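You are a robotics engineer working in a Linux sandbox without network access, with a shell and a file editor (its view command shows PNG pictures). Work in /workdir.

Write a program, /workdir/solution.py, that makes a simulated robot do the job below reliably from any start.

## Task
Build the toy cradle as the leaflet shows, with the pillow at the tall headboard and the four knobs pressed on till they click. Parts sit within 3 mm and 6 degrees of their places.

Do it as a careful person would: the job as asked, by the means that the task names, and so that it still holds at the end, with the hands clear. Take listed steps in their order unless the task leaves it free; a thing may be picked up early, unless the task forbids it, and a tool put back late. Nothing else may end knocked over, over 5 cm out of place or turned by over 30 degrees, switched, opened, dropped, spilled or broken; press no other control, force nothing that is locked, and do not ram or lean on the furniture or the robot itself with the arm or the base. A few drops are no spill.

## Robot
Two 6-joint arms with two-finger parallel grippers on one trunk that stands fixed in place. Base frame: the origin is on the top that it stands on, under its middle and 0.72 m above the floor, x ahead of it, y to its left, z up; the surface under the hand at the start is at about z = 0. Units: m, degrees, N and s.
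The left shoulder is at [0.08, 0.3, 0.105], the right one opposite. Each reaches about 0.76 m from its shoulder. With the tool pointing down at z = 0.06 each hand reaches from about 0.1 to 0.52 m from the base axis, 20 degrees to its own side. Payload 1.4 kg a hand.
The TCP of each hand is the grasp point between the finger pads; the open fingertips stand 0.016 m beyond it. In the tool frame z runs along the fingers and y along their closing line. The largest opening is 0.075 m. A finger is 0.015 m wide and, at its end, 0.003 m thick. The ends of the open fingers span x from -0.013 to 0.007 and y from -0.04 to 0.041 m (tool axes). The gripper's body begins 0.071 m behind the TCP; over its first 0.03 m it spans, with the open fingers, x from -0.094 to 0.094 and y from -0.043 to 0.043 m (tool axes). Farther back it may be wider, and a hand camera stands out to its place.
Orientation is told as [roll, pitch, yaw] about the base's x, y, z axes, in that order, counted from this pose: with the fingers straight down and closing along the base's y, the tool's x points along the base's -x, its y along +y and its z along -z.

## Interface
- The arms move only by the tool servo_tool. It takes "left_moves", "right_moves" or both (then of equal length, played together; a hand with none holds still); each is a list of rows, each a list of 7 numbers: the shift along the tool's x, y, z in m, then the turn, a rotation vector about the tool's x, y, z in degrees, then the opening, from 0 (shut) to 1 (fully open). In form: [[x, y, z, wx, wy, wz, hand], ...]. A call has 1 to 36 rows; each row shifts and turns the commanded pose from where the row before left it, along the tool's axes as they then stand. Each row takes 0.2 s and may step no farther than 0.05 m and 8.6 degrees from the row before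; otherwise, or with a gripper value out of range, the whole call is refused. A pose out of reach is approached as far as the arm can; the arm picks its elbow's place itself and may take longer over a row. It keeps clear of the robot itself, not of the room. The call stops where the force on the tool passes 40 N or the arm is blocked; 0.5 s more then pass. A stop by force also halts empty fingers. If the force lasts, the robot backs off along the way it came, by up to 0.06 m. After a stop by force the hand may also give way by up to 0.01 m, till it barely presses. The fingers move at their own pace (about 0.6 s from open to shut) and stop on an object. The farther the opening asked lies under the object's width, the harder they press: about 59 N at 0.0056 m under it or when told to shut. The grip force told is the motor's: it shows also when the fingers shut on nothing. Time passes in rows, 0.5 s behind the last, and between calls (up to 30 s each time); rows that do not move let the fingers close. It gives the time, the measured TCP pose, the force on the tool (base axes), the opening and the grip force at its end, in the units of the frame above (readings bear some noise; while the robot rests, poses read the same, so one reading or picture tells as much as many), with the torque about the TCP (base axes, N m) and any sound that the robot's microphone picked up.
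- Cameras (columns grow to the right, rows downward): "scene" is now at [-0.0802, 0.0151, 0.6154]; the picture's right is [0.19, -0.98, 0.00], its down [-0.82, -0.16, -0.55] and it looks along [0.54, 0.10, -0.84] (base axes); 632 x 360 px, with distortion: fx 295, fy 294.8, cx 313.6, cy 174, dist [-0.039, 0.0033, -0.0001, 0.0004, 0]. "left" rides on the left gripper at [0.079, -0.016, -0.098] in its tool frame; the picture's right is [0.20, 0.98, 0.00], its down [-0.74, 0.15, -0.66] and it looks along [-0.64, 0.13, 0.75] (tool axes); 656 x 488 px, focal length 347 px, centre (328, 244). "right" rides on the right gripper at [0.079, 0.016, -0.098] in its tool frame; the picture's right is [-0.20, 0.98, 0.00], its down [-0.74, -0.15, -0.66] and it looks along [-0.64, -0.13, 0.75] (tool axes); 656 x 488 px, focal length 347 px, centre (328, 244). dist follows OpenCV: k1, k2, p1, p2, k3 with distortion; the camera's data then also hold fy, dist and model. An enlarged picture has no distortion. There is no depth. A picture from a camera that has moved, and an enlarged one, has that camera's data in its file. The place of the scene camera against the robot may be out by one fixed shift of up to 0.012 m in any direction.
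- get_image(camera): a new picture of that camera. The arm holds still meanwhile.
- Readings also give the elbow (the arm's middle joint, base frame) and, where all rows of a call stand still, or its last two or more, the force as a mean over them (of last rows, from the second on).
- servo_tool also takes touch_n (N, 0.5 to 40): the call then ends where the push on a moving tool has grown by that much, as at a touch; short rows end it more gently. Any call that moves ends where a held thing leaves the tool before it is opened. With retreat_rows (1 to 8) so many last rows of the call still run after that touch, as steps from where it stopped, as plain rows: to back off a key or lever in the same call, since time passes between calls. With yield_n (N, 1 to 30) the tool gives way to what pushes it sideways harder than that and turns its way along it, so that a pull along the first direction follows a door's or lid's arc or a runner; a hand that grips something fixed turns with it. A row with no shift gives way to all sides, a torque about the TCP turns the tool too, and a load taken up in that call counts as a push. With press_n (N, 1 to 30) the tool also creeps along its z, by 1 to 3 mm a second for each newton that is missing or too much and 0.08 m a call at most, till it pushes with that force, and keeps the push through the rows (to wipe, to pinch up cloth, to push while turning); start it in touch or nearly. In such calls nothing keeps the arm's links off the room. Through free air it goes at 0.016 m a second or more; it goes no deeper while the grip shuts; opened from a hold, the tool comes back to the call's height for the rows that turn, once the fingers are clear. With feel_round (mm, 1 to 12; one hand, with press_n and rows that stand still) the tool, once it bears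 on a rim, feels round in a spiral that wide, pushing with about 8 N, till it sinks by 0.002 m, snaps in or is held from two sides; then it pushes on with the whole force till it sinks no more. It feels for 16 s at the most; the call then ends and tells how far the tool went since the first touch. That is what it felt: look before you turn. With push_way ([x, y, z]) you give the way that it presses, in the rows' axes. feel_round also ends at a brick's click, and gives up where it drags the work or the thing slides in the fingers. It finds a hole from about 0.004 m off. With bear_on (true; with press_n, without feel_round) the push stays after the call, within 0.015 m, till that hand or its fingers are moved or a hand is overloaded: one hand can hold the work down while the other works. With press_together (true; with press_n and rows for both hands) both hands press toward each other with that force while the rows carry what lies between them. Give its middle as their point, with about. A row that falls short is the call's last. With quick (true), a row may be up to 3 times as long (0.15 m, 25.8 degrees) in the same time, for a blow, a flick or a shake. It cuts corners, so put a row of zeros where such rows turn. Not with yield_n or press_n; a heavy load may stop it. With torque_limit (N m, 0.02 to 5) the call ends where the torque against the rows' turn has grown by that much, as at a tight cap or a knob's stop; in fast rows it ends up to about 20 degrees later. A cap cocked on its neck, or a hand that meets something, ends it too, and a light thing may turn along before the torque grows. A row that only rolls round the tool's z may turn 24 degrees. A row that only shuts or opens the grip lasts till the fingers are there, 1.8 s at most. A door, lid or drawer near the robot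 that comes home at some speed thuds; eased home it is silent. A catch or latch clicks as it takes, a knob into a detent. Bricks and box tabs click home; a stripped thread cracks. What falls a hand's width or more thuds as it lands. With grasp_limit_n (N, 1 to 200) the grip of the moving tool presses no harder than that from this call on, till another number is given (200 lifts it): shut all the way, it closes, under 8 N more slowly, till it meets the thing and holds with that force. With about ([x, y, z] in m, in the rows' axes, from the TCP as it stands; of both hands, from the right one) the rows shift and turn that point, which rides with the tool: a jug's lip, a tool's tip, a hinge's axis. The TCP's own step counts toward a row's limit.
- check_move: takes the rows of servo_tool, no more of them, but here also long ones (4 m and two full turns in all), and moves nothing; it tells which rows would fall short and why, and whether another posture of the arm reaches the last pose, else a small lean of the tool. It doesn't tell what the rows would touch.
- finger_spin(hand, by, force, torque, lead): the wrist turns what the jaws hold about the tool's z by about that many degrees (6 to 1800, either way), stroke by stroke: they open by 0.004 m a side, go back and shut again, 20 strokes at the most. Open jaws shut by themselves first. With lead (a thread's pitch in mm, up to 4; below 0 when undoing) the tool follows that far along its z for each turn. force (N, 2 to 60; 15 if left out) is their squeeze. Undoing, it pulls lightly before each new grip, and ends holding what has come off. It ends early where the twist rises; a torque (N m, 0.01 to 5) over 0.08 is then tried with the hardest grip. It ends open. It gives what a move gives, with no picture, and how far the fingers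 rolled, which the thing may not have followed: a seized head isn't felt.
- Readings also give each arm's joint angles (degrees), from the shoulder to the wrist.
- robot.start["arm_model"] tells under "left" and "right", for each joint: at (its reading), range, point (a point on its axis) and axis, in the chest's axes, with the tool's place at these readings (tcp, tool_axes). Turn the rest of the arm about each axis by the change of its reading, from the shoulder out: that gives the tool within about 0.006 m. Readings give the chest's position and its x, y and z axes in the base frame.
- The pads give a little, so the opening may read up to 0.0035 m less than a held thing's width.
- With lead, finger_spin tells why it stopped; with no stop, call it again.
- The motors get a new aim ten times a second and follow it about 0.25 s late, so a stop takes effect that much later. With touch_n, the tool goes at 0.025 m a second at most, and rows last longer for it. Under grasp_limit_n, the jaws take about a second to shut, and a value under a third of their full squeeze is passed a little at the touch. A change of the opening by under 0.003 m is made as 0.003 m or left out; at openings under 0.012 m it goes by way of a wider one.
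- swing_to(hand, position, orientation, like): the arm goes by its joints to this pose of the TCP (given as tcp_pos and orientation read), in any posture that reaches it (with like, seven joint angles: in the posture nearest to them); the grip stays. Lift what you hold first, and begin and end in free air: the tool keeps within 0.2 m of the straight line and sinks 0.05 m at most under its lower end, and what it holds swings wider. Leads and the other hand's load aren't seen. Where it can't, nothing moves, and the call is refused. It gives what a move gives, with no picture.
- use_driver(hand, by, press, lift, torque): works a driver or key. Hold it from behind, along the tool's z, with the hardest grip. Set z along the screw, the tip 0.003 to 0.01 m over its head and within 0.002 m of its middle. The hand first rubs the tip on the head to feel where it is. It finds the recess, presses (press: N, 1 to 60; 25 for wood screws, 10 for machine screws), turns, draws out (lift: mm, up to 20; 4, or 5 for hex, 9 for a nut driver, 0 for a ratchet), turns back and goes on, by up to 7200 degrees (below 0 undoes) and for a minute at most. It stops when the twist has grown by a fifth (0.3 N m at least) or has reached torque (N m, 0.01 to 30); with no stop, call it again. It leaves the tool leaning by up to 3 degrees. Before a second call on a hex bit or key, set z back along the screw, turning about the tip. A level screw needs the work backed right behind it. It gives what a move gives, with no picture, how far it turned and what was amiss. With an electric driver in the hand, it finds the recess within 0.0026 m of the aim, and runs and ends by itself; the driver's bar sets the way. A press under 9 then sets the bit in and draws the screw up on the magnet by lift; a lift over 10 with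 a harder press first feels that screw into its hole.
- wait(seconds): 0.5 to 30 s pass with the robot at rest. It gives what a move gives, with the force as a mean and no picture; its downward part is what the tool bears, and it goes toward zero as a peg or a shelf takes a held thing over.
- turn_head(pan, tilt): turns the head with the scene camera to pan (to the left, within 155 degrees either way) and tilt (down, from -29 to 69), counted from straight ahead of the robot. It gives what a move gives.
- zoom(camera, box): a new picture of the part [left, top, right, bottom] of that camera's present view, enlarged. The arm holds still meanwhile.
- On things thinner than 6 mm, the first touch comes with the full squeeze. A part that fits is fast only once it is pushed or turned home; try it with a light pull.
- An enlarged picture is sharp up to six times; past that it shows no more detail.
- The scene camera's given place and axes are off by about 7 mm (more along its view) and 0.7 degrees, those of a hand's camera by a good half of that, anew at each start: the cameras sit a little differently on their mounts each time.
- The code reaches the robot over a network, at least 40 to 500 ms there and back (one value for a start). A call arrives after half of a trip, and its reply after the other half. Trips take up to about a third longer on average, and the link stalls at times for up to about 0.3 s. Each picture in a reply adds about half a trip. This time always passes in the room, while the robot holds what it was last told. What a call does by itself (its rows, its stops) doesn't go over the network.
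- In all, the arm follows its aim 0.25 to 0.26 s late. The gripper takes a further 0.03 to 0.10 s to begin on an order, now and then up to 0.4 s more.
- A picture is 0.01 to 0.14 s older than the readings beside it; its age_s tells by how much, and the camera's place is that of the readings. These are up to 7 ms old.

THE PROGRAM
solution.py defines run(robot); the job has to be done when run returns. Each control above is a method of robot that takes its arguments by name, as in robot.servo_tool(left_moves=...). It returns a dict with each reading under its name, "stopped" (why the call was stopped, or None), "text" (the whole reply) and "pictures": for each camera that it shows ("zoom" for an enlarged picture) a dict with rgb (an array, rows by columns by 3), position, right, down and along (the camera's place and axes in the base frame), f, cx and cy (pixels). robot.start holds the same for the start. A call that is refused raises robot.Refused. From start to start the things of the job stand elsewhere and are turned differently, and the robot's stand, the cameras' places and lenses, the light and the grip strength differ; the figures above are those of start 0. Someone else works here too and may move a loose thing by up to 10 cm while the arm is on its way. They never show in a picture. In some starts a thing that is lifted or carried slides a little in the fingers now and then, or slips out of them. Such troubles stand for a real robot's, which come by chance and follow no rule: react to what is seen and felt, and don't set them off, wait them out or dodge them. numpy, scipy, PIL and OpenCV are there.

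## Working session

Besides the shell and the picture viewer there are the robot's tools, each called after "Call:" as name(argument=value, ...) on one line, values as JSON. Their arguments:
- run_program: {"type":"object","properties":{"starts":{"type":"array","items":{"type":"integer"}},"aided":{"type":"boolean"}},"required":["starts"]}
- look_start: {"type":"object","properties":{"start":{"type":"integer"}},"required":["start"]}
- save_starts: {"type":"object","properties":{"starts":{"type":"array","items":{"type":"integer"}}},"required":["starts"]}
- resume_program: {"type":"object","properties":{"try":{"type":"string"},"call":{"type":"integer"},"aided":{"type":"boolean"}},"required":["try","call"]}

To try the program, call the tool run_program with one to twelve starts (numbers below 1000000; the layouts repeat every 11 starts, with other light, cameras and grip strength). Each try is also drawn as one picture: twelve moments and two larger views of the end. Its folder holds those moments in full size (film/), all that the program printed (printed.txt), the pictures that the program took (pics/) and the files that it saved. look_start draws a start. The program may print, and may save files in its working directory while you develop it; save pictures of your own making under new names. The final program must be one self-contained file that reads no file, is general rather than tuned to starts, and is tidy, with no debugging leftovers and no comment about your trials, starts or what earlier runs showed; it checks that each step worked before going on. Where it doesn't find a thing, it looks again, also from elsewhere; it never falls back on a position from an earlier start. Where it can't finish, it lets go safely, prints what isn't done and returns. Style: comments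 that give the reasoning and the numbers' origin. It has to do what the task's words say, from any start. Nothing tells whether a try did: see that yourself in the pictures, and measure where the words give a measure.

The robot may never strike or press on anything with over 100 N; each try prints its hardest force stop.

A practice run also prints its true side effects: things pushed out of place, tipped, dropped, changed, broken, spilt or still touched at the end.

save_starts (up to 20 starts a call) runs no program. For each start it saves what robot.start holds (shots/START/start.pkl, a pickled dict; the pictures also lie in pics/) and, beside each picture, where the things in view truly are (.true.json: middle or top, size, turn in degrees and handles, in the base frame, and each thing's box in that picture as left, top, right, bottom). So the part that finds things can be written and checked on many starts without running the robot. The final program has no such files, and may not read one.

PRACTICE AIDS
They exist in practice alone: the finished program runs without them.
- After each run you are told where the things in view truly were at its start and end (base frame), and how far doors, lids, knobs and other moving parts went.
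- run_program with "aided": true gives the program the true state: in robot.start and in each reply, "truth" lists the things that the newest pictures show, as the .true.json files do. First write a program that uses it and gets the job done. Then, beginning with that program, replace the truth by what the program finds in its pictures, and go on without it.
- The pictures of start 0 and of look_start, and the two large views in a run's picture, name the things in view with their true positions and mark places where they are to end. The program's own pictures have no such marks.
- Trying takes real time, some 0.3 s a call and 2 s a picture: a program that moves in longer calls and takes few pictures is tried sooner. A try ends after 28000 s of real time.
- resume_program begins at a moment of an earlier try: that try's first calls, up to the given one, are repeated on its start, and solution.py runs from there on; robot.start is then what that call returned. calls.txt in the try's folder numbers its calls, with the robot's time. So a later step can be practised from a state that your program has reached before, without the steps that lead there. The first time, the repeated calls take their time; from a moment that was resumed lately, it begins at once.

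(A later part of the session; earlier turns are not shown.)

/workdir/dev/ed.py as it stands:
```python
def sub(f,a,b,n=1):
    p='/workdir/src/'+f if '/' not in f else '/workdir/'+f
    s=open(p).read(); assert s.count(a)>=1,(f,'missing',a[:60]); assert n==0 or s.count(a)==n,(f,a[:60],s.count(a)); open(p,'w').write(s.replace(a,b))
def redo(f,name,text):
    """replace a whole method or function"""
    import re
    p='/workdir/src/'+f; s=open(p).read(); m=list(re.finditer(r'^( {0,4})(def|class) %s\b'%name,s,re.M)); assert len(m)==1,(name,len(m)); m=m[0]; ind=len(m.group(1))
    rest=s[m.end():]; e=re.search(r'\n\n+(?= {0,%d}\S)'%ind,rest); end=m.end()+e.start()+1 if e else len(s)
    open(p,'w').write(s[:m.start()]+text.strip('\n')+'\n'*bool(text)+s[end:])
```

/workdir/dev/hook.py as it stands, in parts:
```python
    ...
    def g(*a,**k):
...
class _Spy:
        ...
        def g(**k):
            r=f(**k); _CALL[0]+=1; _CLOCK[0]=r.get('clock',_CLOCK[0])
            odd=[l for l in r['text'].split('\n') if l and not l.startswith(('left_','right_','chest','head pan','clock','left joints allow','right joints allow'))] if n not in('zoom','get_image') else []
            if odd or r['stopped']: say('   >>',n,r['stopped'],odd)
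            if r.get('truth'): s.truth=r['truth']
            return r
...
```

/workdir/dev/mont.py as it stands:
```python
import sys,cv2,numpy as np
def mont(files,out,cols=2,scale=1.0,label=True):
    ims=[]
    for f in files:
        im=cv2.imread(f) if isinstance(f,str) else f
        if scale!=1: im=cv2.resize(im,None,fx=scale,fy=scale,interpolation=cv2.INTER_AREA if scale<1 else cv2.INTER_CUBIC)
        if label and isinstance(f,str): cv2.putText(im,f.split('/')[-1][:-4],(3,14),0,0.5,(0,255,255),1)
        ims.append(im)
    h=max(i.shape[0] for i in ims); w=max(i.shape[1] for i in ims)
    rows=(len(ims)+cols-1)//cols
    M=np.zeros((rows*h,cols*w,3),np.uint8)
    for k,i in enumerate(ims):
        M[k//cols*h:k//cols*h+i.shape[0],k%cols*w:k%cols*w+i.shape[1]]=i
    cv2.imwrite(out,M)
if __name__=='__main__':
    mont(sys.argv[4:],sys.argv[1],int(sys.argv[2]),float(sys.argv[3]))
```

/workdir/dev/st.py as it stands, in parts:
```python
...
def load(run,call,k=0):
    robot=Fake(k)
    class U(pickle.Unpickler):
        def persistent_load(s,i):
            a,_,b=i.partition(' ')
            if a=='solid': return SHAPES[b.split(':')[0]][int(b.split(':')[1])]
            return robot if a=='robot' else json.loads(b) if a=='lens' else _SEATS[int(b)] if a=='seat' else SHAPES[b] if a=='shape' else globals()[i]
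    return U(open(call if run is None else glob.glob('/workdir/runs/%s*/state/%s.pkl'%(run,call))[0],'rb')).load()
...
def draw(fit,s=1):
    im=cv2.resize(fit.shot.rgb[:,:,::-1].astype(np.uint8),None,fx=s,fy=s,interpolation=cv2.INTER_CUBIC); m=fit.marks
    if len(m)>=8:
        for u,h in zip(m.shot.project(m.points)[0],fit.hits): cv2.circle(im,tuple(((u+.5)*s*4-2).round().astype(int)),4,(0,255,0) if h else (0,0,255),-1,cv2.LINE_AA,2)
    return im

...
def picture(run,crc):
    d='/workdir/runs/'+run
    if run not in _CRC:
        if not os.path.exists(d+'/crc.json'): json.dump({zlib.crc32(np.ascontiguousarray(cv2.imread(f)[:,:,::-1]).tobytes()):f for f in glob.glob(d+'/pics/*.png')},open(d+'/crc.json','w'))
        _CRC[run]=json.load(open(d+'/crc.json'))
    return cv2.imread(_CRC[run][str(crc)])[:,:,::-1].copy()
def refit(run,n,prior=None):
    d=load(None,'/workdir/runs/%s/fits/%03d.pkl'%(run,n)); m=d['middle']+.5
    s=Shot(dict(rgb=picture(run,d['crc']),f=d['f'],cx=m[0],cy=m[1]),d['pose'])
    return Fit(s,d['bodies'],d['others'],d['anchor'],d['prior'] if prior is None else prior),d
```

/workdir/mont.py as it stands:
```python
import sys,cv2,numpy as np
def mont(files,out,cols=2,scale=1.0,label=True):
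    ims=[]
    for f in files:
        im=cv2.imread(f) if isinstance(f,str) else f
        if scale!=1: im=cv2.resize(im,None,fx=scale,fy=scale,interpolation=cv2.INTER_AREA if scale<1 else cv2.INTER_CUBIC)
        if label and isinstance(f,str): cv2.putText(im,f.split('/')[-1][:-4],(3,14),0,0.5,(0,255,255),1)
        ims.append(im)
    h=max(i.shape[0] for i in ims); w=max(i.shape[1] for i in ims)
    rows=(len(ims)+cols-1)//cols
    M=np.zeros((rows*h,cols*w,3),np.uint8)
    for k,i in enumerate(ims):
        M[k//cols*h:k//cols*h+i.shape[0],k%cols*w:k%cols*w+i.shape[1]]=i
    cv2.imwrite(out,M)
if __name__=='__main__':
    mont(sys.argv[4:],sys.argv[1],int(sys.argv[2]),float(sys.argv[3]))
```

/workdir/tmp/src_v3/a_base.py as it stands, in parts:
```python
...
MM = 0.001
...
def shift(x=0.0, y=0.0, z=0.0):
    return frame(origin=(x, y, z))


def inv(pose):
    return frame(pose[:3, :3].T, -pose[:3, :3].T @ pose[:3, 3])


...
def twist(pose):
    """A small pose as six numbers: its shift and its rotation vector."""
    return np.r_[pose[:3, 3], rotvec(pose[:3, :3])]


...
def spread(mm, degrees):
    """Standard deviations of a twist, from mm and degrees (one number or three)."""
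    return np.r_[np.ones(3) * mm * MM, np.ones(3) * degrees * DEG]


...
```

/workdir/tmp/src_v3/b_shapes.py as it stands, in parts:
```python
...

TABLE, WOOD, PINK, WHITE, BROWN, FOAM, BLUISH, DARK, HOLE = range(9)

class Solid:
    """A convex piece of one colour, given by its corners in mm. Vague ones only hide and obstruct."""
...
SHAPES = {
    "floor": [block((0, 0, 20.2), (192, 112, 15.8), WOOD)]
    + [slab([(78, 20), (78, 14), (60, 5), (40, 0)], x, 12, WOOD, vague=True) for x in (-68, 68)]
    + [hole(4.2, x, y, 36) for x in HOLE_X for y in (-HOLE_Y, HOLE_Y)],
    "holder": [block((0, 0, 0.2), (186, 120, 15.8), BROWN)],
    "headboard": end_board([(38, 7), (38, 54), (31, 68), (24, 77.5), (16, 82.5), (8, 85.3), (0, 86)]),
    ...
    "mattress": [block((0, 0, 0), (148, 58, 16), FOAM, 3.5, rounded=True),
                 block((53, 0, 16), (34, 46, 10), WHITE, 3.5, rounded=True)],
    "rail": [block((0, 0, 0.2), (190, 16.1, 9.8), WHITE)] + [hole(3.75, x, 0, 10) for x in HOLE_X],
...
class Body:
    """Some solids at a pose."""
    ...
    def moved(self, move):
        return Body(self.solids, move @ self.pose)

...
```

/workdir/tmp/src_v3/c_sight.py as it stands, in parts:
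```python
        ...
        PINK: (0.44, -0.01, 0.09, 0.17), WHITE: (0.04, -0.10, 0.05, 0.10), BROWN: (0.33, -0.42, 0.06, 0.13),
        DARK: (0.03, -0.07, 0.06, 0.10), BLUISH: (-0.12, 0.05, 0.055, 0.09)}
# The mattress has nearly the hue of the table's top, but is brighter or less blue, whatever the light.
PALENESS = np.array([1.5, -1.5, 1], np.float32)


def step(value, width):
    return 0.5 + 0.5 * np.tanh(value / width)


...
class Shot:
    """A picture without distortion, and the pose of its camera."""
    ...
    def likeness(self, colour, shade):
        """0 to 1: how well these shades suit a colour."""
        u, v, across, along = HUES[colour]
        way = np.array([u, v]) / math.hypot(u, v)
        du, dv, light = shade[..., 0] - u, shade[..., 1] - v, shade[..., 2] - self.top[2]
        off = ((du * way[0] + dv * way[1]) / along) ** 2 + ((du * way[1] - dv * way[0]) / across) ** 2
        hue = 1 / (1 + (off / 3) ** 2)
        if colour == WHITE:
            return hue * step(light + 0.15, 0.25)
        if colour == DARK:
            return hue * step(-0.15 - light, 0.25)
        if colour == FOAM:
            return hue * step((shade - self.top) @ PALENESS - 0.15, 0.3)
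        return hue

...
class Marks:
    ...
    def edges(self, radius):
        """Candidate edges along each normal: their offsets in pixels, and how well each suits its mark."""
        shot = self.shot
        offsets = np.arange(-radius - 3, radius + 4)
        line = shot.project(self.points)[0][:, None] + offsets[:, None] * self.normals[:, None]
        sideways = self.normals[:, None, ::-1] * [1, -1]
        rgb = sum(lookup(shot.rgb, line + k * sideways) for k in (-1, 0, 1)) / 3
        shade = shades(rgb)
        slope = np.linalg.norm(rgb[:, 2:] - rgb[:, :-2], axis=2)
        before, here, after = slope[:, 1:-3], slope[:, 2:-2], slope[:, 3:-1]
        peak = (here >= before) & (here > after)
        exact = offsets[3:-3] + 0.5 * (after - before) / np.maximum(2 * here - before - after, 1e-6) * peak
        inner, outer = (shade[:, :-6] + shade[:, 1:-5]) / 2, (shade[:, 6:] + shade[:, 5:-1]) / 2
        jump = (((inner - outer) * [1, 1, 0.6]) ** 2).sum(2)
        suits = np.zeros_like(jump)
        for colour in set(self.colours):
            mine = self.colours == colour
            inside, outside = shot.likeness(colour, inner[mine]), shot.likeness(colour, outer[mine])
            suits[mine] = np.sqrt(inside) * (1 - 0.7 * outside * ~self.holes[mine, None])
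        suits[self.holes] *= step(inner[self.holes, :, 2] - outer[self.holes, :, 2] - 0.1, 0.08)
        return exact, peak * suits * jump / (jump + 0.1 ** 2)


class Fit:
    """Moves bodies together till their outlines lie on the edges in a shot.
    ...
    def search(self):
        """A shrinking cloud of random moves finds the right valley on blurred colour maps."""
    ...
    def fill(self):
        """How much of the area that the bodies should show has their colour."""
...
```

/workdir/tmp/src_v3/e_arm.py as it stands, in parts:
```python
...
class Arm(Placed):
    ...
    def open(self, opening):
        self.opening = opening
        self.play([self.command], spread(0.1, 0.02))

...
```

View /workdir/tmp/m.png

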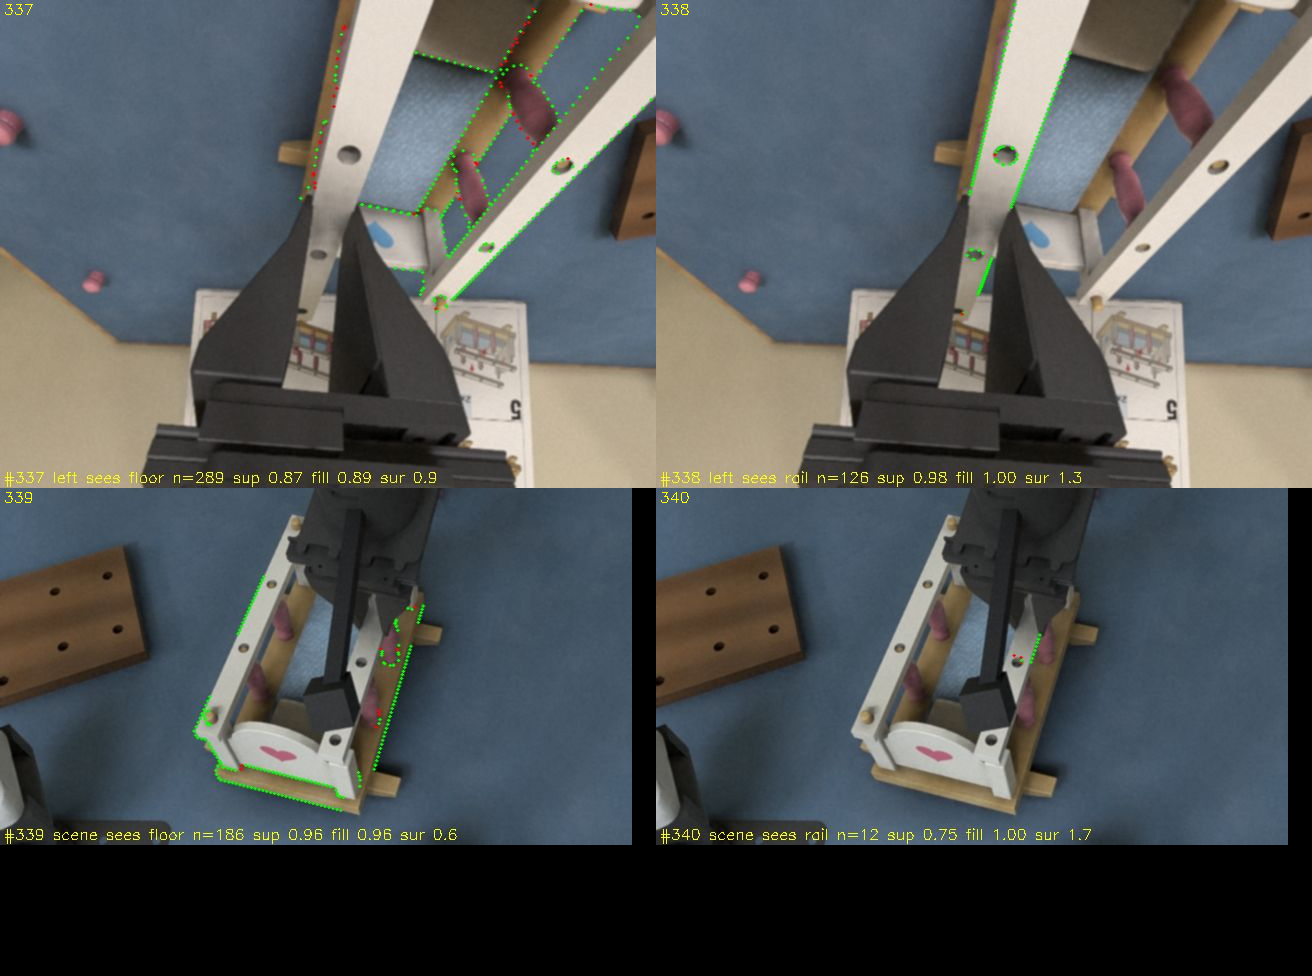

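```bash
cd /workdir; awk '$1>=262 && $1<=310' runs/028_start17/log.txt | cut -c1-130 | grep -v settle | grep -v 'sees knob\|None knob'| head -48; grep -h -o 'sees [a-z]* n=[0-9]* sup [0-9.]* fill [0-9.]* sur [0-9.]* \[' runs/02[68]_start*/log.txt | awk '{n[$2]++; if($9>4 && $5>0.8) b[$2]++} END{for(k in n) print k,n[k],b[k]}'; sed -n 388,392p runs/028_start21/calls.txt | cut -c1-300
```

```text
 265       #152 left sees floor n=485 sup 0.93 fill 0.89 sur 1.0 [-0.16  0.38 -0.88  0.14  0.19 -0.13]
 265       #153 left sees spindle n=50 sup 0.88 fill 0.95 sur 1.6 [-0.33 -0.46  2.21 -1.32  0.45  0.01]
 266       #154 scene sees floor n=392 sup 0.92 fill 0.98 sur 1.0 [-0.3   0.02  0.02 -0.    0.03  0.05]
 266       #155 scene sees spindle n=55 sup 0.87 fill 0.94 sur 2.1 [ 0.03 -0.11 -2.07  0.48 -0.25 -0.01]
 266   misfit 0.26 spindle [-0.34 -0.7   0.15 -0.82  0.21  0.02]
 266   misfit 0.26 spindle [-0.34 -0.7   0.15 -0.82  0.21  0.02]
 266 SITS spindle floor (307.2 114.0 0.0 yaw 91.0 lean 0.0) TRUE [0.308, 0.108, 0.018] yaw -90.0 tilt 0 | TRUE [0.263, 0.08, 0.068
 266 PICK mattress right cost 4.5 tilt 20 at [0. 0. 7.] (528.7 -240.7 -0.0 yaw 89.1 lean 0.0)
 269       #156 right sees mattress n=181 sup 0.73 fill 0.96 sur 3.2 [ 3.45  8.45 -3.27  1.24 -0.74 -6.09]
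 269       #157 right sees mattress n=180 sup 0.75 fill 0.96 sur 2.7 +3 [ 3.46  8.4  -3.3   0.69 -0.74 -6.17]
 269       #158 right sees mattress n=182 sup 0.75 fill 0.95 sur 1.0 +15 [ 3.72  8.23 -3.01 -0.13 -0.21 -6.13]
 273       #159 right sees mattress n=198 sup 0.51 fill 0.96 sur 3.4 [ 0.47  0.82  3.06 -0.34 -1.05 -0.57]
 273       #160 right sees mattress n=210 sup 0.51 fill 0.92 sur 4.0 +3 [ 4.73  0.56  5.21 -0.43 -0.81 -0.52]
 273       #161 right sees mattress n=211 sup 0.51 fill 0.92 sur 3.3 +15 [ 5.53  0.52  5.01 -0.47 -0.66 -0.52]
 277       #162 right sees mattress n=199 sup 0.44 fill 0.96 sur 1.5 [ 0.78  0.22  0.83  0.04 -0.23 -0.01]
 277       #163 right sees mattress n=212 sup 0.37 fill 0.94 sur 2.5 +3 [ 4.95 -0.09  1.55 -0.3  -0.23 -0.06]
 277       #164 right sees mattress n=234 sup 0.32 fill 0.92 sur 2.6 +15 [10.93 -0.1   1.73 -0.19 -0.46 -0.14]
 277       see -> 0.0 mattress
 277 !! home_in Setback the mattress isn't where it was 
 282       #165 scene sees floor n=129 sup 0.83 fill 0.93 sur 0.4 [ 0.02 -0.05  0.01  0.    0.    0.01]
 282       #166 scene sees holder n=43 sup 0.95 fill 0.97 sur 0.7 [-0.14 -2.1  -0.   -0.    0.    0.01]
 282       #167 scene sees rail n=58 sup 0.95 fill 1.00 sur 1.6 [-0.01 -0.19  0.02 -0.   -0.   -0.  ]
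 282       #168 scene sees rail n=40 sup 0.62 fill 1.00 sur 0.8 [ 0.01 -0.11  0.01  0.   -0.    0.  ]
 282 guess [('0.97', '(523.0 -243.0 0.0 yaw 90.0 lean 0.0)'), ('0.70', '(568.0 -204.0 0.0 yaw 168.0 lean 0.0)'), ('0.69', '(553.0 
 283       #173 scene sees mattress n=263 sup 0.79 fill 1.00 sur 1.5 [-0.7  -1.86 -0.24  0.05 -0.04 -1.36]
 283 seek mattress True (524.8 -243.8 -0.0 yaw 88.7 lean 0.0)
 283 PICK mattress right cost 4.5 tilt 20 at [0. 0. 7.] (524.8 -243.8 -0.0 yaw 88.7 lean 0.0)
 285       #174 right sees mattress n=189 sup 0.79 fill 0.96 sur 4.0 [-5.46 -2.25  2.72 -1.2   0.31 -0.22]
 285       #175 right sees mattress n=188 sup 0.79 fill 0.97 sur 3.4 +3 [-6.25 -2.19  3.19 -1.15  0.07 -0.24]
 285       #176 right sees mattress n=190 sup 0.78 fill 0.96 sur 3.1 +15 [-6.46 -2.15  3.42 -1.19  0.04 -0.21]
 289       #177 right sees mattress n=201 sup 0.71 fill 0.93 sur 2.7 [ 0.08  1.86  1.08 -0.39 -0.56 -0.27]
 289       #178 right sees mattress n=204 sup 0.63 fill 0.94 sur 1.9 +3 [ 4.01  1.54 -0.25 -0.5  -0.12 -0.32]
 289       #179 right sees mattress n=212 sup 0.61 fill 0.91 sur 2.1 +15 [ 7.69  1.93  1.54 -0.26 -0.55 -0.25]
 293       #180 right sees mattress n=204 sup 0.60 fill 0.93 sur 1.4 [ 0.3  -0.66  0.25 -0.36 -0.09  0.05]
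 293       #181 right sees mattress n=204 sup 0.59 fill 0.94 sur 1.3 +3 [ 2.33 -0.56  0.68 -0.02 -0.2   0.08]
 293       #182 right sees mattress n=223 sup 0.45 fill 0.91 sur 1.5 +15 [13.3  -0.6   0.6  -0.28 -0.16  0.07]
 295       #183 right sees mattress n=205 sup 0.59 fill 0.94 sur 1.7 [-0.04 -0.24  0.44 -0.22 -0.08 -0.01]
 295       #184 right sees mattress n=206 sup 0.57 fill 0.94 sur 1.2 +3 [ 1.07 -0.27  0.34 -0.15 -0.05 -0.01]
 295       #185 right sees mattress n=232 sup 0.44 fill 0.91 sur 2.1 +15 [11.76 -0.22  0.64 -0.03 -0.11 -0.02]
 297       #186 right sees mattress n=197 sup 0.66 fill 0.93 sur 1.6 [ 0.29  0.2   0.23 -0.14 -0.08  0.06]
 297       #187 right sees mattress n=207 sup 0.60 fill 0.93 sur 1.4 +3 [ 3.54  0.12 -0.18 -0.13 -0.04  0.09]
 297       #188 right sees mattress n=231 sup 0.47 fill 0.91 sur 2.4 +15 [12.23  0.28  0.66 -0.08 -0.16  0.08]
 297   home_in left 5.6 miss [-0.61  0.65 -0.61  0.59] n 3
 301   lower 5.6 went 8.9 F [-2.  -0.4  0.4]
 302     shut w 38.6
 302   grasp w 38.6 off [-1.61  0.   -2.94  0.    0.04 -0.  ]
 304       #189 right sees mattress n=162 sup 0.53 fill 0.94 sur 2.7 [ 0.56 -0.01 -1.95 -0.11  0.7   0.18]
 304       #190 right sees mattress n=139 sup 0.26 fill 0.94 sur 3.1 +5 [ 4.99  1.18 -0.02  2.07 -2.76  0.79]
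spindle 452 
left 9 
footboard 110 1
rail 552 4
right 9 
mattress 910 1
leaflet 20 2
headboard 112 1
knob 957 2
holder 334 10
floor 1334 9
388 1094.8 s servo_tool
389 1096.5 s servo_tool
390 1099.0 s servo_tool
391 1100.2 s servo_tool
392 1108.1 s servo_tool
```

```bash
cd /workdir; python3 mont.py tmp/m.png 3 0.66 runs/028_start17/fits/156.jpg runs/028_start17/fits/159.jpg runs/028_start17/fits/162.jpg runs/028_start17/fits/173.jpg runs/028_start17/fits/183.jpg runs/028_start17/fits/189.jpg
```

```text
(no output)
```

View /workdir/tmp/m.png

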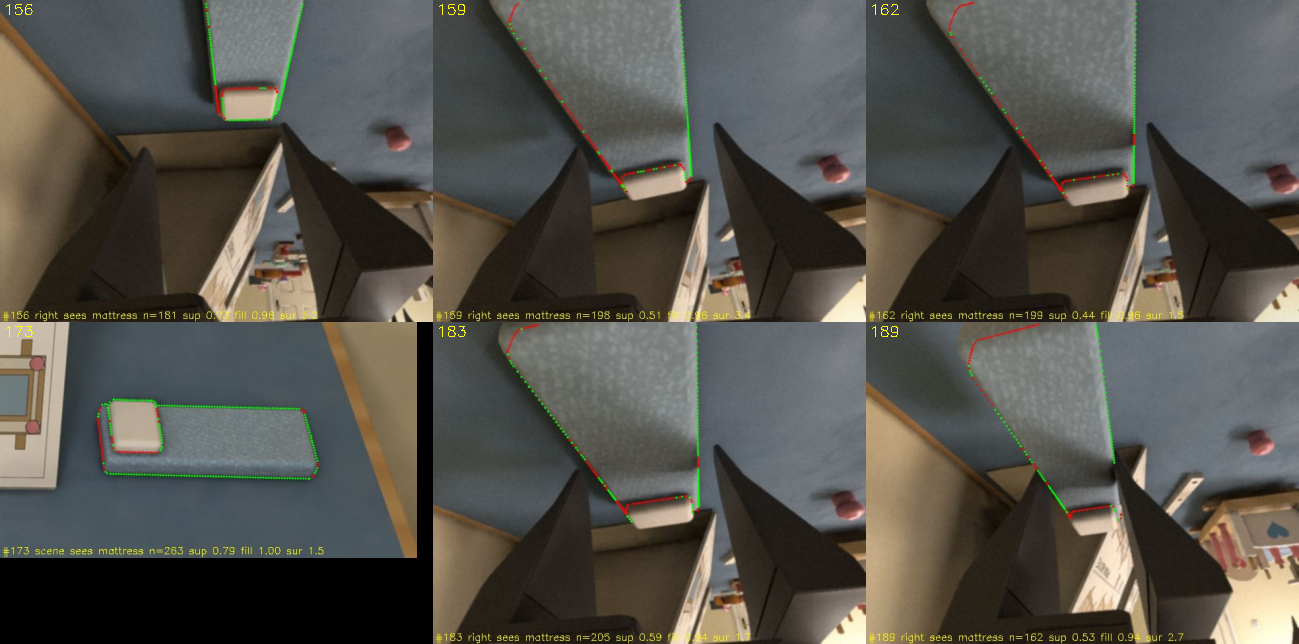

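```bash
cd /workdir; cat > dev/t_mat.py <<'E'
exec(open('/workdir/dev/off.py').read()); exec(open('/workdir/dev/st.py').read())
import re
def cases(pat='02[6-9]_start*',kind='mattress',step=1):
    out=[]
    for d in sorted(glob.glob('/workdir/runs/'+pat)):
        phase=''
        try: L=open(d+'/log.txt').read().split('\n')
        except: continue
        for l in L:
            if 'PICK' in l: phase='table'
            elif ' grasp ' in l: phase='held'
            elif 'guess' in l: phase='seek'
            elif ' lower ' in l and phase=='held': phase='seat'
            m=re.search(r'#(\d+) (\w+) sees %s n=(\d+) sup ([\d.]+) fill ([\d.]+) sur ([\d.]+) \['%kind,l)
            if m and int(m[3])>=20: out.append((d.split('/')[-1],int(m[1]),m[2]!='scene',phase,float(m[4])))
    return out
if __name__=='__main__':
    C=[c for c in cases() if c[0]!='028_start18']
    import collections
    S=collections.defaultdict(list)
    for c in C: S[c[0],c[3],c[2]].append(c[4])
    for r in sorted({c[0] for c in C}): print(r,[(k[1],int(k[2]),'%.2f/%.2f'%(np.mean(v),min(v))) for k,v in S.items() if k[0]==r])
    ims=[]
    for r in sorted({c[0] for c in C}):
        cs=[c for c in C if c[0]==r and c[3]=='table' and c[2]]
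        if cs:
            f,d=refit(r,cs[-1][1]); im=draw(f); ims.append(cv2.resize(im,None,fx=.5,fy=.5,interpolation=cv2.INTER_AREA))
    while len(ims)%4: ims.append(ims[0]*0)
    cv2.imwrite('tmp/m.png',np.vstack([np.hstack(ims[i:i+4]) for i in range(0,len(ims),4)]))
E
python3 dev/t_mat.py
```

```text
026_start14 [('seek', 0, '0.97/0.97'), ('table', 1, '0.93/0.88'), ('held', 1, '0.92/0.90'), ('held', 0, '0.93/0.93'), ('seat', 1, '1.00/1.00'), ('seat', 0, '0.86/0.86')]
026_start15 [('seek', 0, '0.93/0.93'), ('table', 1, '0.91/0.80'), ('held', 1, '0.89/0.86'), ('held', 0, '0.78/0.78'), ('seat', 1, '1.00/1.00'), ('seat', 0, '0.96/0.96')]
026_start16 [('seek', 0, '0.87/0.87'), ('table', 1, '0.96/0.95'), ('held', 1, '0.95/0.92'), ('held', 0, '0.93/0.80'), ('seat', 1, '0.94/0.94'), ('seat', 0, '0.83/0.81')]
026_start20 [('seek', 0, '0.87/0.87'), ('table', 1, '0.87/0.83'), ('held', 1, '0.22/0.07'), ('held', 0, '0.68/0.25'), ('seat', 1, '0.94/0.89'), ('seat', 0, '0.72/0.68')]
027_start20 [('', 1, '0.96/0.92'), ('', 0, '0.79/0.69')]
028_start17 [('seek', 0, '0.80/0.79'), ('table', 1, '0.63/0.44'), ('held', 1, '0.61/0.50'), ('held', 0, '0.81/0.58'), ('seat', 1, '0.90/0.80'), ('seat', 0, '0.70/0.56')]
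028_start19 [('seek', 0, '0.95/0.95'), ('table', 1, '0.80/0.74'), ('held', 1, '0.70/0.58'), ('held', 0, '0.86/0.76'), ('seat', 1, '0.92/0.86'), ('seat', 0, '0.70/0.60')]
028_start21 [('seek', 0, '0.85/0.85'), ('table', 1, '0.86/0.77'), ('held', 1, '0.91/0.89'), ('held', 0, '0.80/0.60'), ('seat', 1, '0.97/0.97'), ('seat', 0, '0.78/0.74')]
028_start31 [('seek', 0, '0.89/0.89'), ('table', 1, '0.92/0.85'), ('held', 1, '0.87/0.69'), ('held', 0, '0.93/0.61'), ('seat', 1, '1.00/1.00'), ('seat', 0, '0.77/0.58')]
```

View /workdir/tmp/m.png

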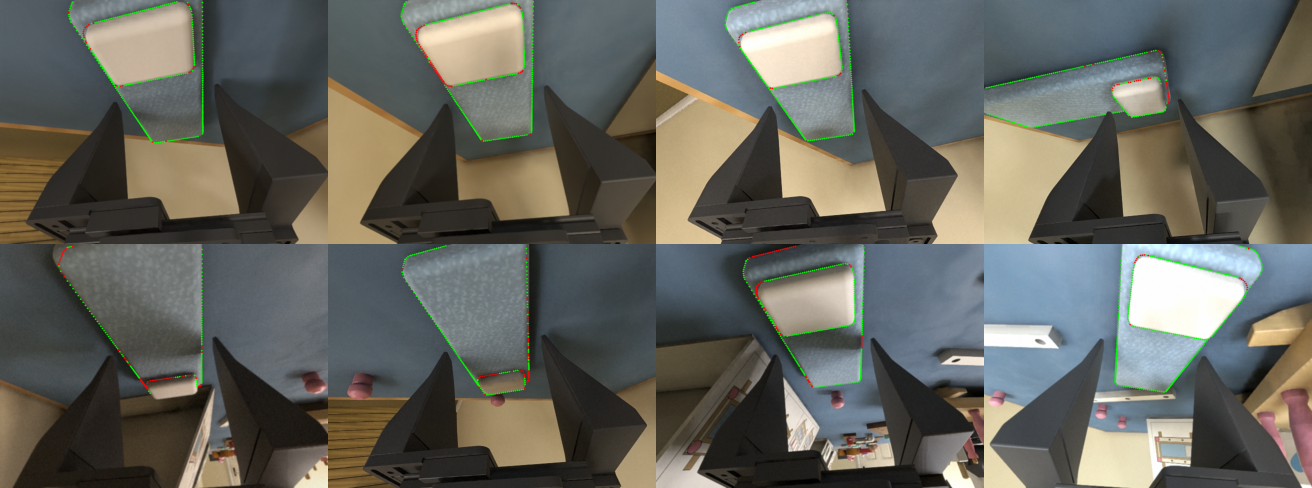

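```bash
cd /workdir; cp -r src tmp/src_v4; cat > dev/t_mat2.py <<'E'
exec(open('/workdir/dev/t_mat.py').read().split("if __name__")[0])
import collections
C=[c for c in cases() if c[0] not in('028_start18','026_start20')]
S=collections.defaultdict(list)
for c in C: S[c[0],c[3],c[2]].append(c)
C=[v[i] for v in S.values() for i in sorted({0,len(v)//2,len(v)-1})]
R=collections.defaultdict(list); rng=np.random.default_rng(0)
def fresh(bodies):
    out=[]
    for b in bodies:
        if len(b.solids)==2 and b.solids[0].colour==FOAM and b.solids[1].colour!=SHAPES['mattress'][1].colour:
            b=Body([b.solids[0],Solid(b.solids[1].corners/MM,SHAPES['mattress'][1].colour)],b.pose)
        out.append(b)
    return out
for c in C:
    d=load(None,'/workdir/runs/%s/fits/%03d.pkl'%(c[0],c[1])); m=d['middle']+.5
    s=Shot(dict(rgb=picture(c[0],d['crc']),f=d['f'],cx=m[0],cy=m[1]),d['pose']); B=fresh(d['bodies'])
    f=Fit(s,B,d['others'],d['anchor'],d['prior']); P=f.pose; res=[]
    for sx in(-1,1):
        A=P@shift(sx*0.006,sx*0.002); g=Fit(s,[b.moved(A@inv(d['anchor'])) for b in B],d['others'],A,d['prior']+np.diag(spread([6,3,0],[0,0,2])**2))
        res.append(twist(inv(P)@g.pose)[:2]*1000)
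    R[c[3],c[2]].append((f.support,f.surprise,abs(res[0]-res[1])[0],abs(np.mean(res,0))[0],f.fill()))
    if f.support<.65: print('  low',c[:4],'%.2f'%f.support)
for k,v in R.items():
    v=np.array(v); print(k,len(v),'sup %.2f min %.2f sur %.2f | spread x %.1f max %.1f | shift %.1f max %.1f | fill min %.2f'%(v[:,0].mean(),v[:,0].min(),v[:,1].mean(),v[:,2].mean(),v[:,2].max(),v[:,3].mean(),v[:,3].max(),v[:,4].min()))
E
time python3 dev/t_mat2.py
python3 - <<'E'
exec(open('/workdir/dev/ed.py').read())
sub('src/c_sight.py','''            suits[mine] = np.sqrt(inside) * (1 - 0.7 * outside * ~self.holes[mine, None])
''','''            suits[mine] = np.sqrt(inside) * (1 - 0.7 * outside * ~self.holes[mine, None])
            if colour in CUES:
                hue, weights, least = CUES[colour]
                suits[mine] = np.sqrt(shot.likeness(hue, inner[mine])) * step((inner - outer)[mine] @ weights - least, least)
''')
sub('src/c_sight.py','''PALENESS = np.array([1.5, -1.5, 1], np.float32)
''','''PALENESS = np.array([1.5, -1.5, 1], np.float32)
# In shade, edges of the mattress and of its pillow are told by what lies beside them: as (own hue,
# weights on the difference in shades, least difference). Foam is paler than the top, the pillow warmer than foam.
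CUES = {FOAM: (BLUISH, PALENESS, 0.12), CREAM: (CREAM, np.array([1, -1, 0]), 0.08)}
''')
sub('src/c_sight.py','BLUISH: (-0.12, 0.05, 0.055, 0.09)}','BLUISH: (-0.12, 0.05, 0.055, 0.09), CREAM: (0.06, -0.12, 0.06, 0.12)}')
sub('src/b_shapes.py','DARK, HOLE = range(9)','DARK, HOLE, CREAM = range(10)')
sub('src/b_shapes.py','(34, 46, 10), WHITE','(34, 46, 10), CREAM')
E
python3 dev/t_mat2.py
```

```text
  low ('028_start17', 189, True, 'held') 0.55
  low ('028_start17', 219, True, 'held') 0.58
  low ('028_start17', 262, False, 'seat') 0.56
  low ('028_start19', 193, True, 'held') 0.57
  low ('028_start19', 212, False, 'seat') 0.60
  low ('028_start31', 167, False, 'held') 0.62
  low ('028_start31', 207, False, 'seat') 0.56
('seek', False) 8 sup 0.88 min 0.79 sur 3.04 | spread x 0.0 max 0.0 | shift 0.5 max 1.1 | fill min 1.00
('table', True) 21 sup 0.87 min 0.67 sur 1.91 | spread x 0.1 max 1.3 | shift 1.1 max 10.6 | fill min 0.93
('held', True) 21 sup 0.83 min 0.55 sur 1.68 | spread x 2.6 max 30.8 | shift 0.7 max 4.7 | fill min 0.93
('held', False) 17 sup 0.86 min 0.62 sur 1.60 | spread x 0.9 max 7.1 | shift 0.8 max 3.1 | fill min 0.93
('seat', True) 10 sup 0.95 min 0.79 sur 1.47 | spread x 0.3 max 2.4 | shift 0.2 max 1.2 | fill min 0.90
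('seat', False) 15 sup 0.78 min 0.56 sur 1.83 | spread x 0.2 max 1.4 | shift 0.9 max 3.9 | fill min 0.92
('', True) 3 sup 0.96 min 0.92 sur 1.88 | spread x 0.0 max 0.0 | shift 0.0 max 0.1 | fill min 0.98
('', False) 3 sup 0.79 min 0.76 sur 1.29 | spread x 0.0 max 0.1 | shift 0.7 max 0.9 | fill min 0.94
  low ('026_start16', 174, False, 'held') 0.61
  low ('028_start17', 186, True, 'table') 0.62
  low ('028_start17', 189, True, 'held') 0.54
  low ('028_start17', 219, True, 'held') 0.57
  low ('028_start17', 252, True, 'held') 0.59
  low ('028_start17', 260, True, 'seat') 0.64
  low ('028_start17', 262, False, 'seat') 0.50
  low ('028_start19', 178, True, 'held') 0.62
  low ('028_start19', 193, True, 'held') 0.63
  low ('028_start19', 212, False, 'seat') 0.58
  low ('028_start31', 165, True, 'held') 0.45
  low ('028_start31', 167, False, 'held') 0.50
  low ('028_start31', 207, False, 'seat') 0.58
('seek', False) 8 sup 0.90 min 0.82 sur 3.11 | spread x 0.0 max 0.0 | shift 0.5 max 1.0 | fill min 1.00
('table', True) 21 sup 0.88 min 0.62 sur 1.90 | spread x 0.3 max 4.0 | shift 0.4 max 3.0 | fill min 0.94
('held', True) 21 sup 0.74 min 0.45 sur 1.84 | spread x 1.2 max 8.5 | shift 0.6 max 5.1 | fill min 0.93
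('held', False) 17 sup 0.81 min 0.50 sur 1.53 | spread x 0.5 max 5.8 | shift 0.7 max 3.1 | fill min 0.93
('seat', True) 10 sup 0.93 min 0.64 sur 1.40 | spread x 0.3 max 1.9 | shift 0.2 max 1.0 | fill min 0.95
('seat', False) 15 sup 0.76 min 0.50 sur 2.04 | spread x 0.5 max 6.2 | shift 0.7 max 3.7 | fill min 0.93
('', True) 3 sup 0.96 min 0.92 sur 1.89 | spread x 0.0 max 0.0 | shift 0.0 max 0.1 | fill min 0.98
('', False) 3 sup 0.80 min 0.74 sur 1.36 | spread x 0.2 max 0.3 | shift 0.2 max 0.4 | fill min 0.95
real	0m19.759s
user	0m19.361s
sys	0m0.325s
```

```bash
cd /workdir; cat > dev/t_mat3.py <<'E'
src=open('/workdir/dev/t_mat2.py').read()
exec(src.split("for c in C:\n    d=load")[0])
ims=[]
for r,n in eval(sys.argv[1]):
    d=load(None,'/workdir/runs/%s/fits/%03d.pkl'%(r,n)); m=d['middle']+.5
    s=Shot(dict(rgb=picture(r,d['crc']),f=d['f'],cx=m[0],cy=m[1]),d['pose'])
    f=Fit(s,fresh(d['bodies']),d['others'],d['anchor'],d['prior']); im=draw(f); im=(255*(im/255.)**0.7).astype(np.uint8)
    o=np.zeros((488,656,3),np.uint8); o[:im.shape[0],:im.shape[1]]=im; ims.append(cv2.resize(o,None,fx=.66,fy=.66,interpolation=cv2.INTER_AREA))
cv2.imwrite('tmp/m.png',np.vstack([np.hstack(ims[i:i+3]) for i in range(0,len(ims),3)]))
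E
python3 dev/t_mat3.py "[('028_start17',186),('028_start17',219),('028_start17',262),('028_start19',193),('028_start31',165),('028_start31',207)]"
```

```text
(no output)
```

View /workdir/tmp/m.png

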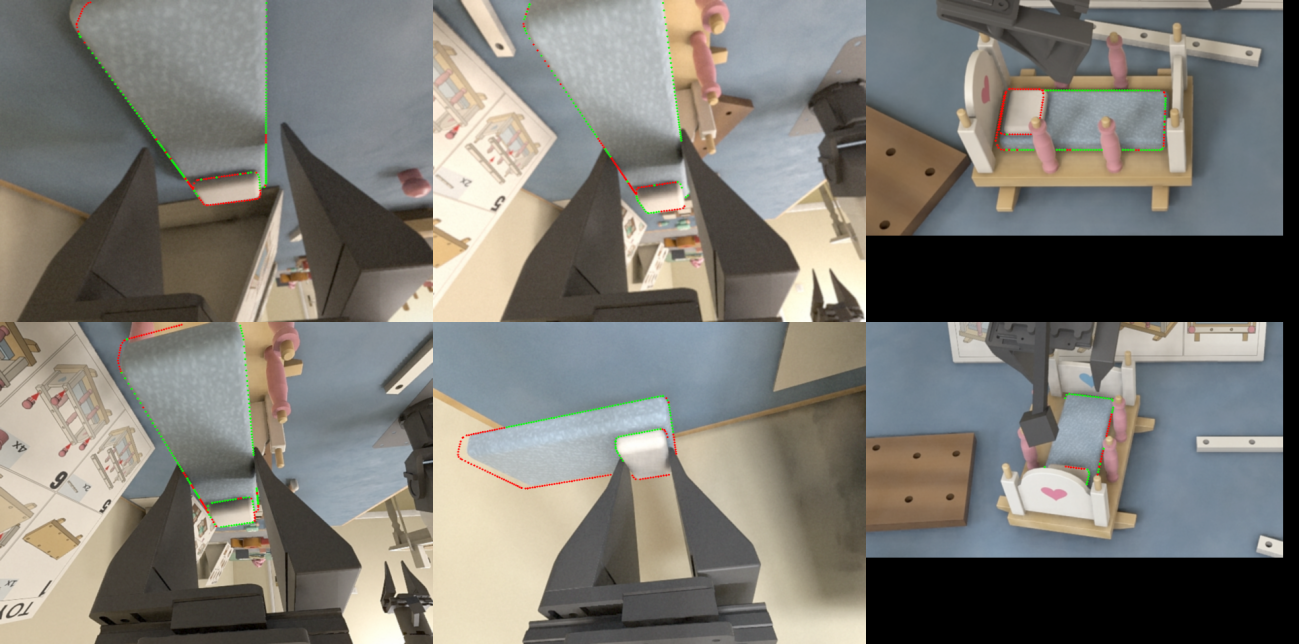

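```bash
cd /workdir; python3 - <<'E'
exec(open('/workdir/dev/ed.py').read())
sub('src/c_sight.py','''            inside, outside = shot.likeness(colour, inner[mine]), shot.likeness(colour, outer[mine])
            suits[mine] = np.sqrt(inside) * (1 - 0.7 * outside * ~self.holes[mine, None])
            if colour in CUES:
                hue, weights, least = CUES[colour]
                suits[mine] = np.sqrt(shot.likeness(hue, inner[mine])) * step((inner - outer)[mine] @ weights - least, least)
''','''            inside, outside = shot.likeness(colour, inner[mine]), shot.likeness(colour, outer[mine])
            suits[mine] = np.sqrt(inside) * (1 - 0.7 * outside * ~self.holes[mine, None])
            if colour in CUES:
                hue, cues = CUES[colour]
                differ = np.max([step((inner - outer)[mine] @ weights - least, least) for weights, least in cues], axis=0)
                suits[mine] = np.maximum(suits[mine], np.sqrt(shot.likeness(hue, inner[mine])) * differ)
''')
sub('src/c_sight.py','CUES = {FOAM: (BLUISH, PALENESS, 0.12), CREAM: (CREAM, np.array([1, -1, 0]), 0.08)}',
 'CUES = {FOAM: (BLUISH, [(PALENESS, 0.12), ([-1, 1, 0], 0.12)]), CREAM: (DULL, [([1, -1, 0], 0.08)])}')
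sub('src/c_sight.py','CREAM: (0.06, -0.12, 0.06, 0.12)}','CREAM: (0.04, -0.10, 0.05, 0.10), DULL: (0.06, -0.12, 0.06, 0.12)}')
sub('src/c_sight.py','if colour == WHITE:','if colour in (WHITE, CREAM):')
sub('src/b_shapes.py','HOLE, CREAM = range(10)','HOLE, CREAM, DULL = range(11)')
E
python3 dev/t_mat2.py; python3 dev/t_mat3.py "[('028_start17',159),('028_start17',186),('028_start17',219),('028_start19',193),('028_start31',165),('028_start17',262)]"
```

```text
  low ('028_start17', 189, True, 'held') 0.60
  low ('028_start17', 219, True, 'held') 0.65
  low ('028_start17', 262, False, 'seat') 0.55
  low ('028_start19', 212, False, 'seat') 0.61
  low ('028_start31', 167, False, 'held') 0.62
  low ('028_start31', 207, False, 'seat') 0.58
('seek', False) 8 sup 0.90 min 0.82 sur 3.10 | spread x 0.0 max 0.0 | shift 0.5 max 1.0 | fill min 1.00
('table', True) 21 sup 0.91 min 0.76 sur 1.89 | spread x 1.4 max 18.9 | shift 0.7 max 9.4 | fill min 0.93
('held', True) 21 sup 0.86 min 0.60 sur 1.83 | spread x 0.9 max 5.9 | shift 0.6 max 5.6 | fill min 0.93
('held', False) 17 sup 0.86 min 0.62 sur 1.60 | spread x 1.0 max 7.2 | shift 0.9 max 3.1 | fill min 0.93
('seat', True) 10 sup 0.96 min 0.77 sur 1.37 | spread x 0.3 max 2.0 | shift 0.2 max 1.1 | fill min 0.94
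('seat', False) 15 sup 0.79 min 0.55 sur 2.06 | spread x 0.1 max 1.3 | shift 1.0 max 5.6 | fill min 0.90
('', True) 3 sup 0.96 min 0.93 sur 1.88 | spread x 0.0 max 0.0 | shift 0.0 max 0.0 | fill min 0.98
('', False) 3 sup 0.80 min 0.76 sur 1.35 | spread x 0.0 max 0.1 | shift 0.3 max 0.5 | fill min 0.94
```

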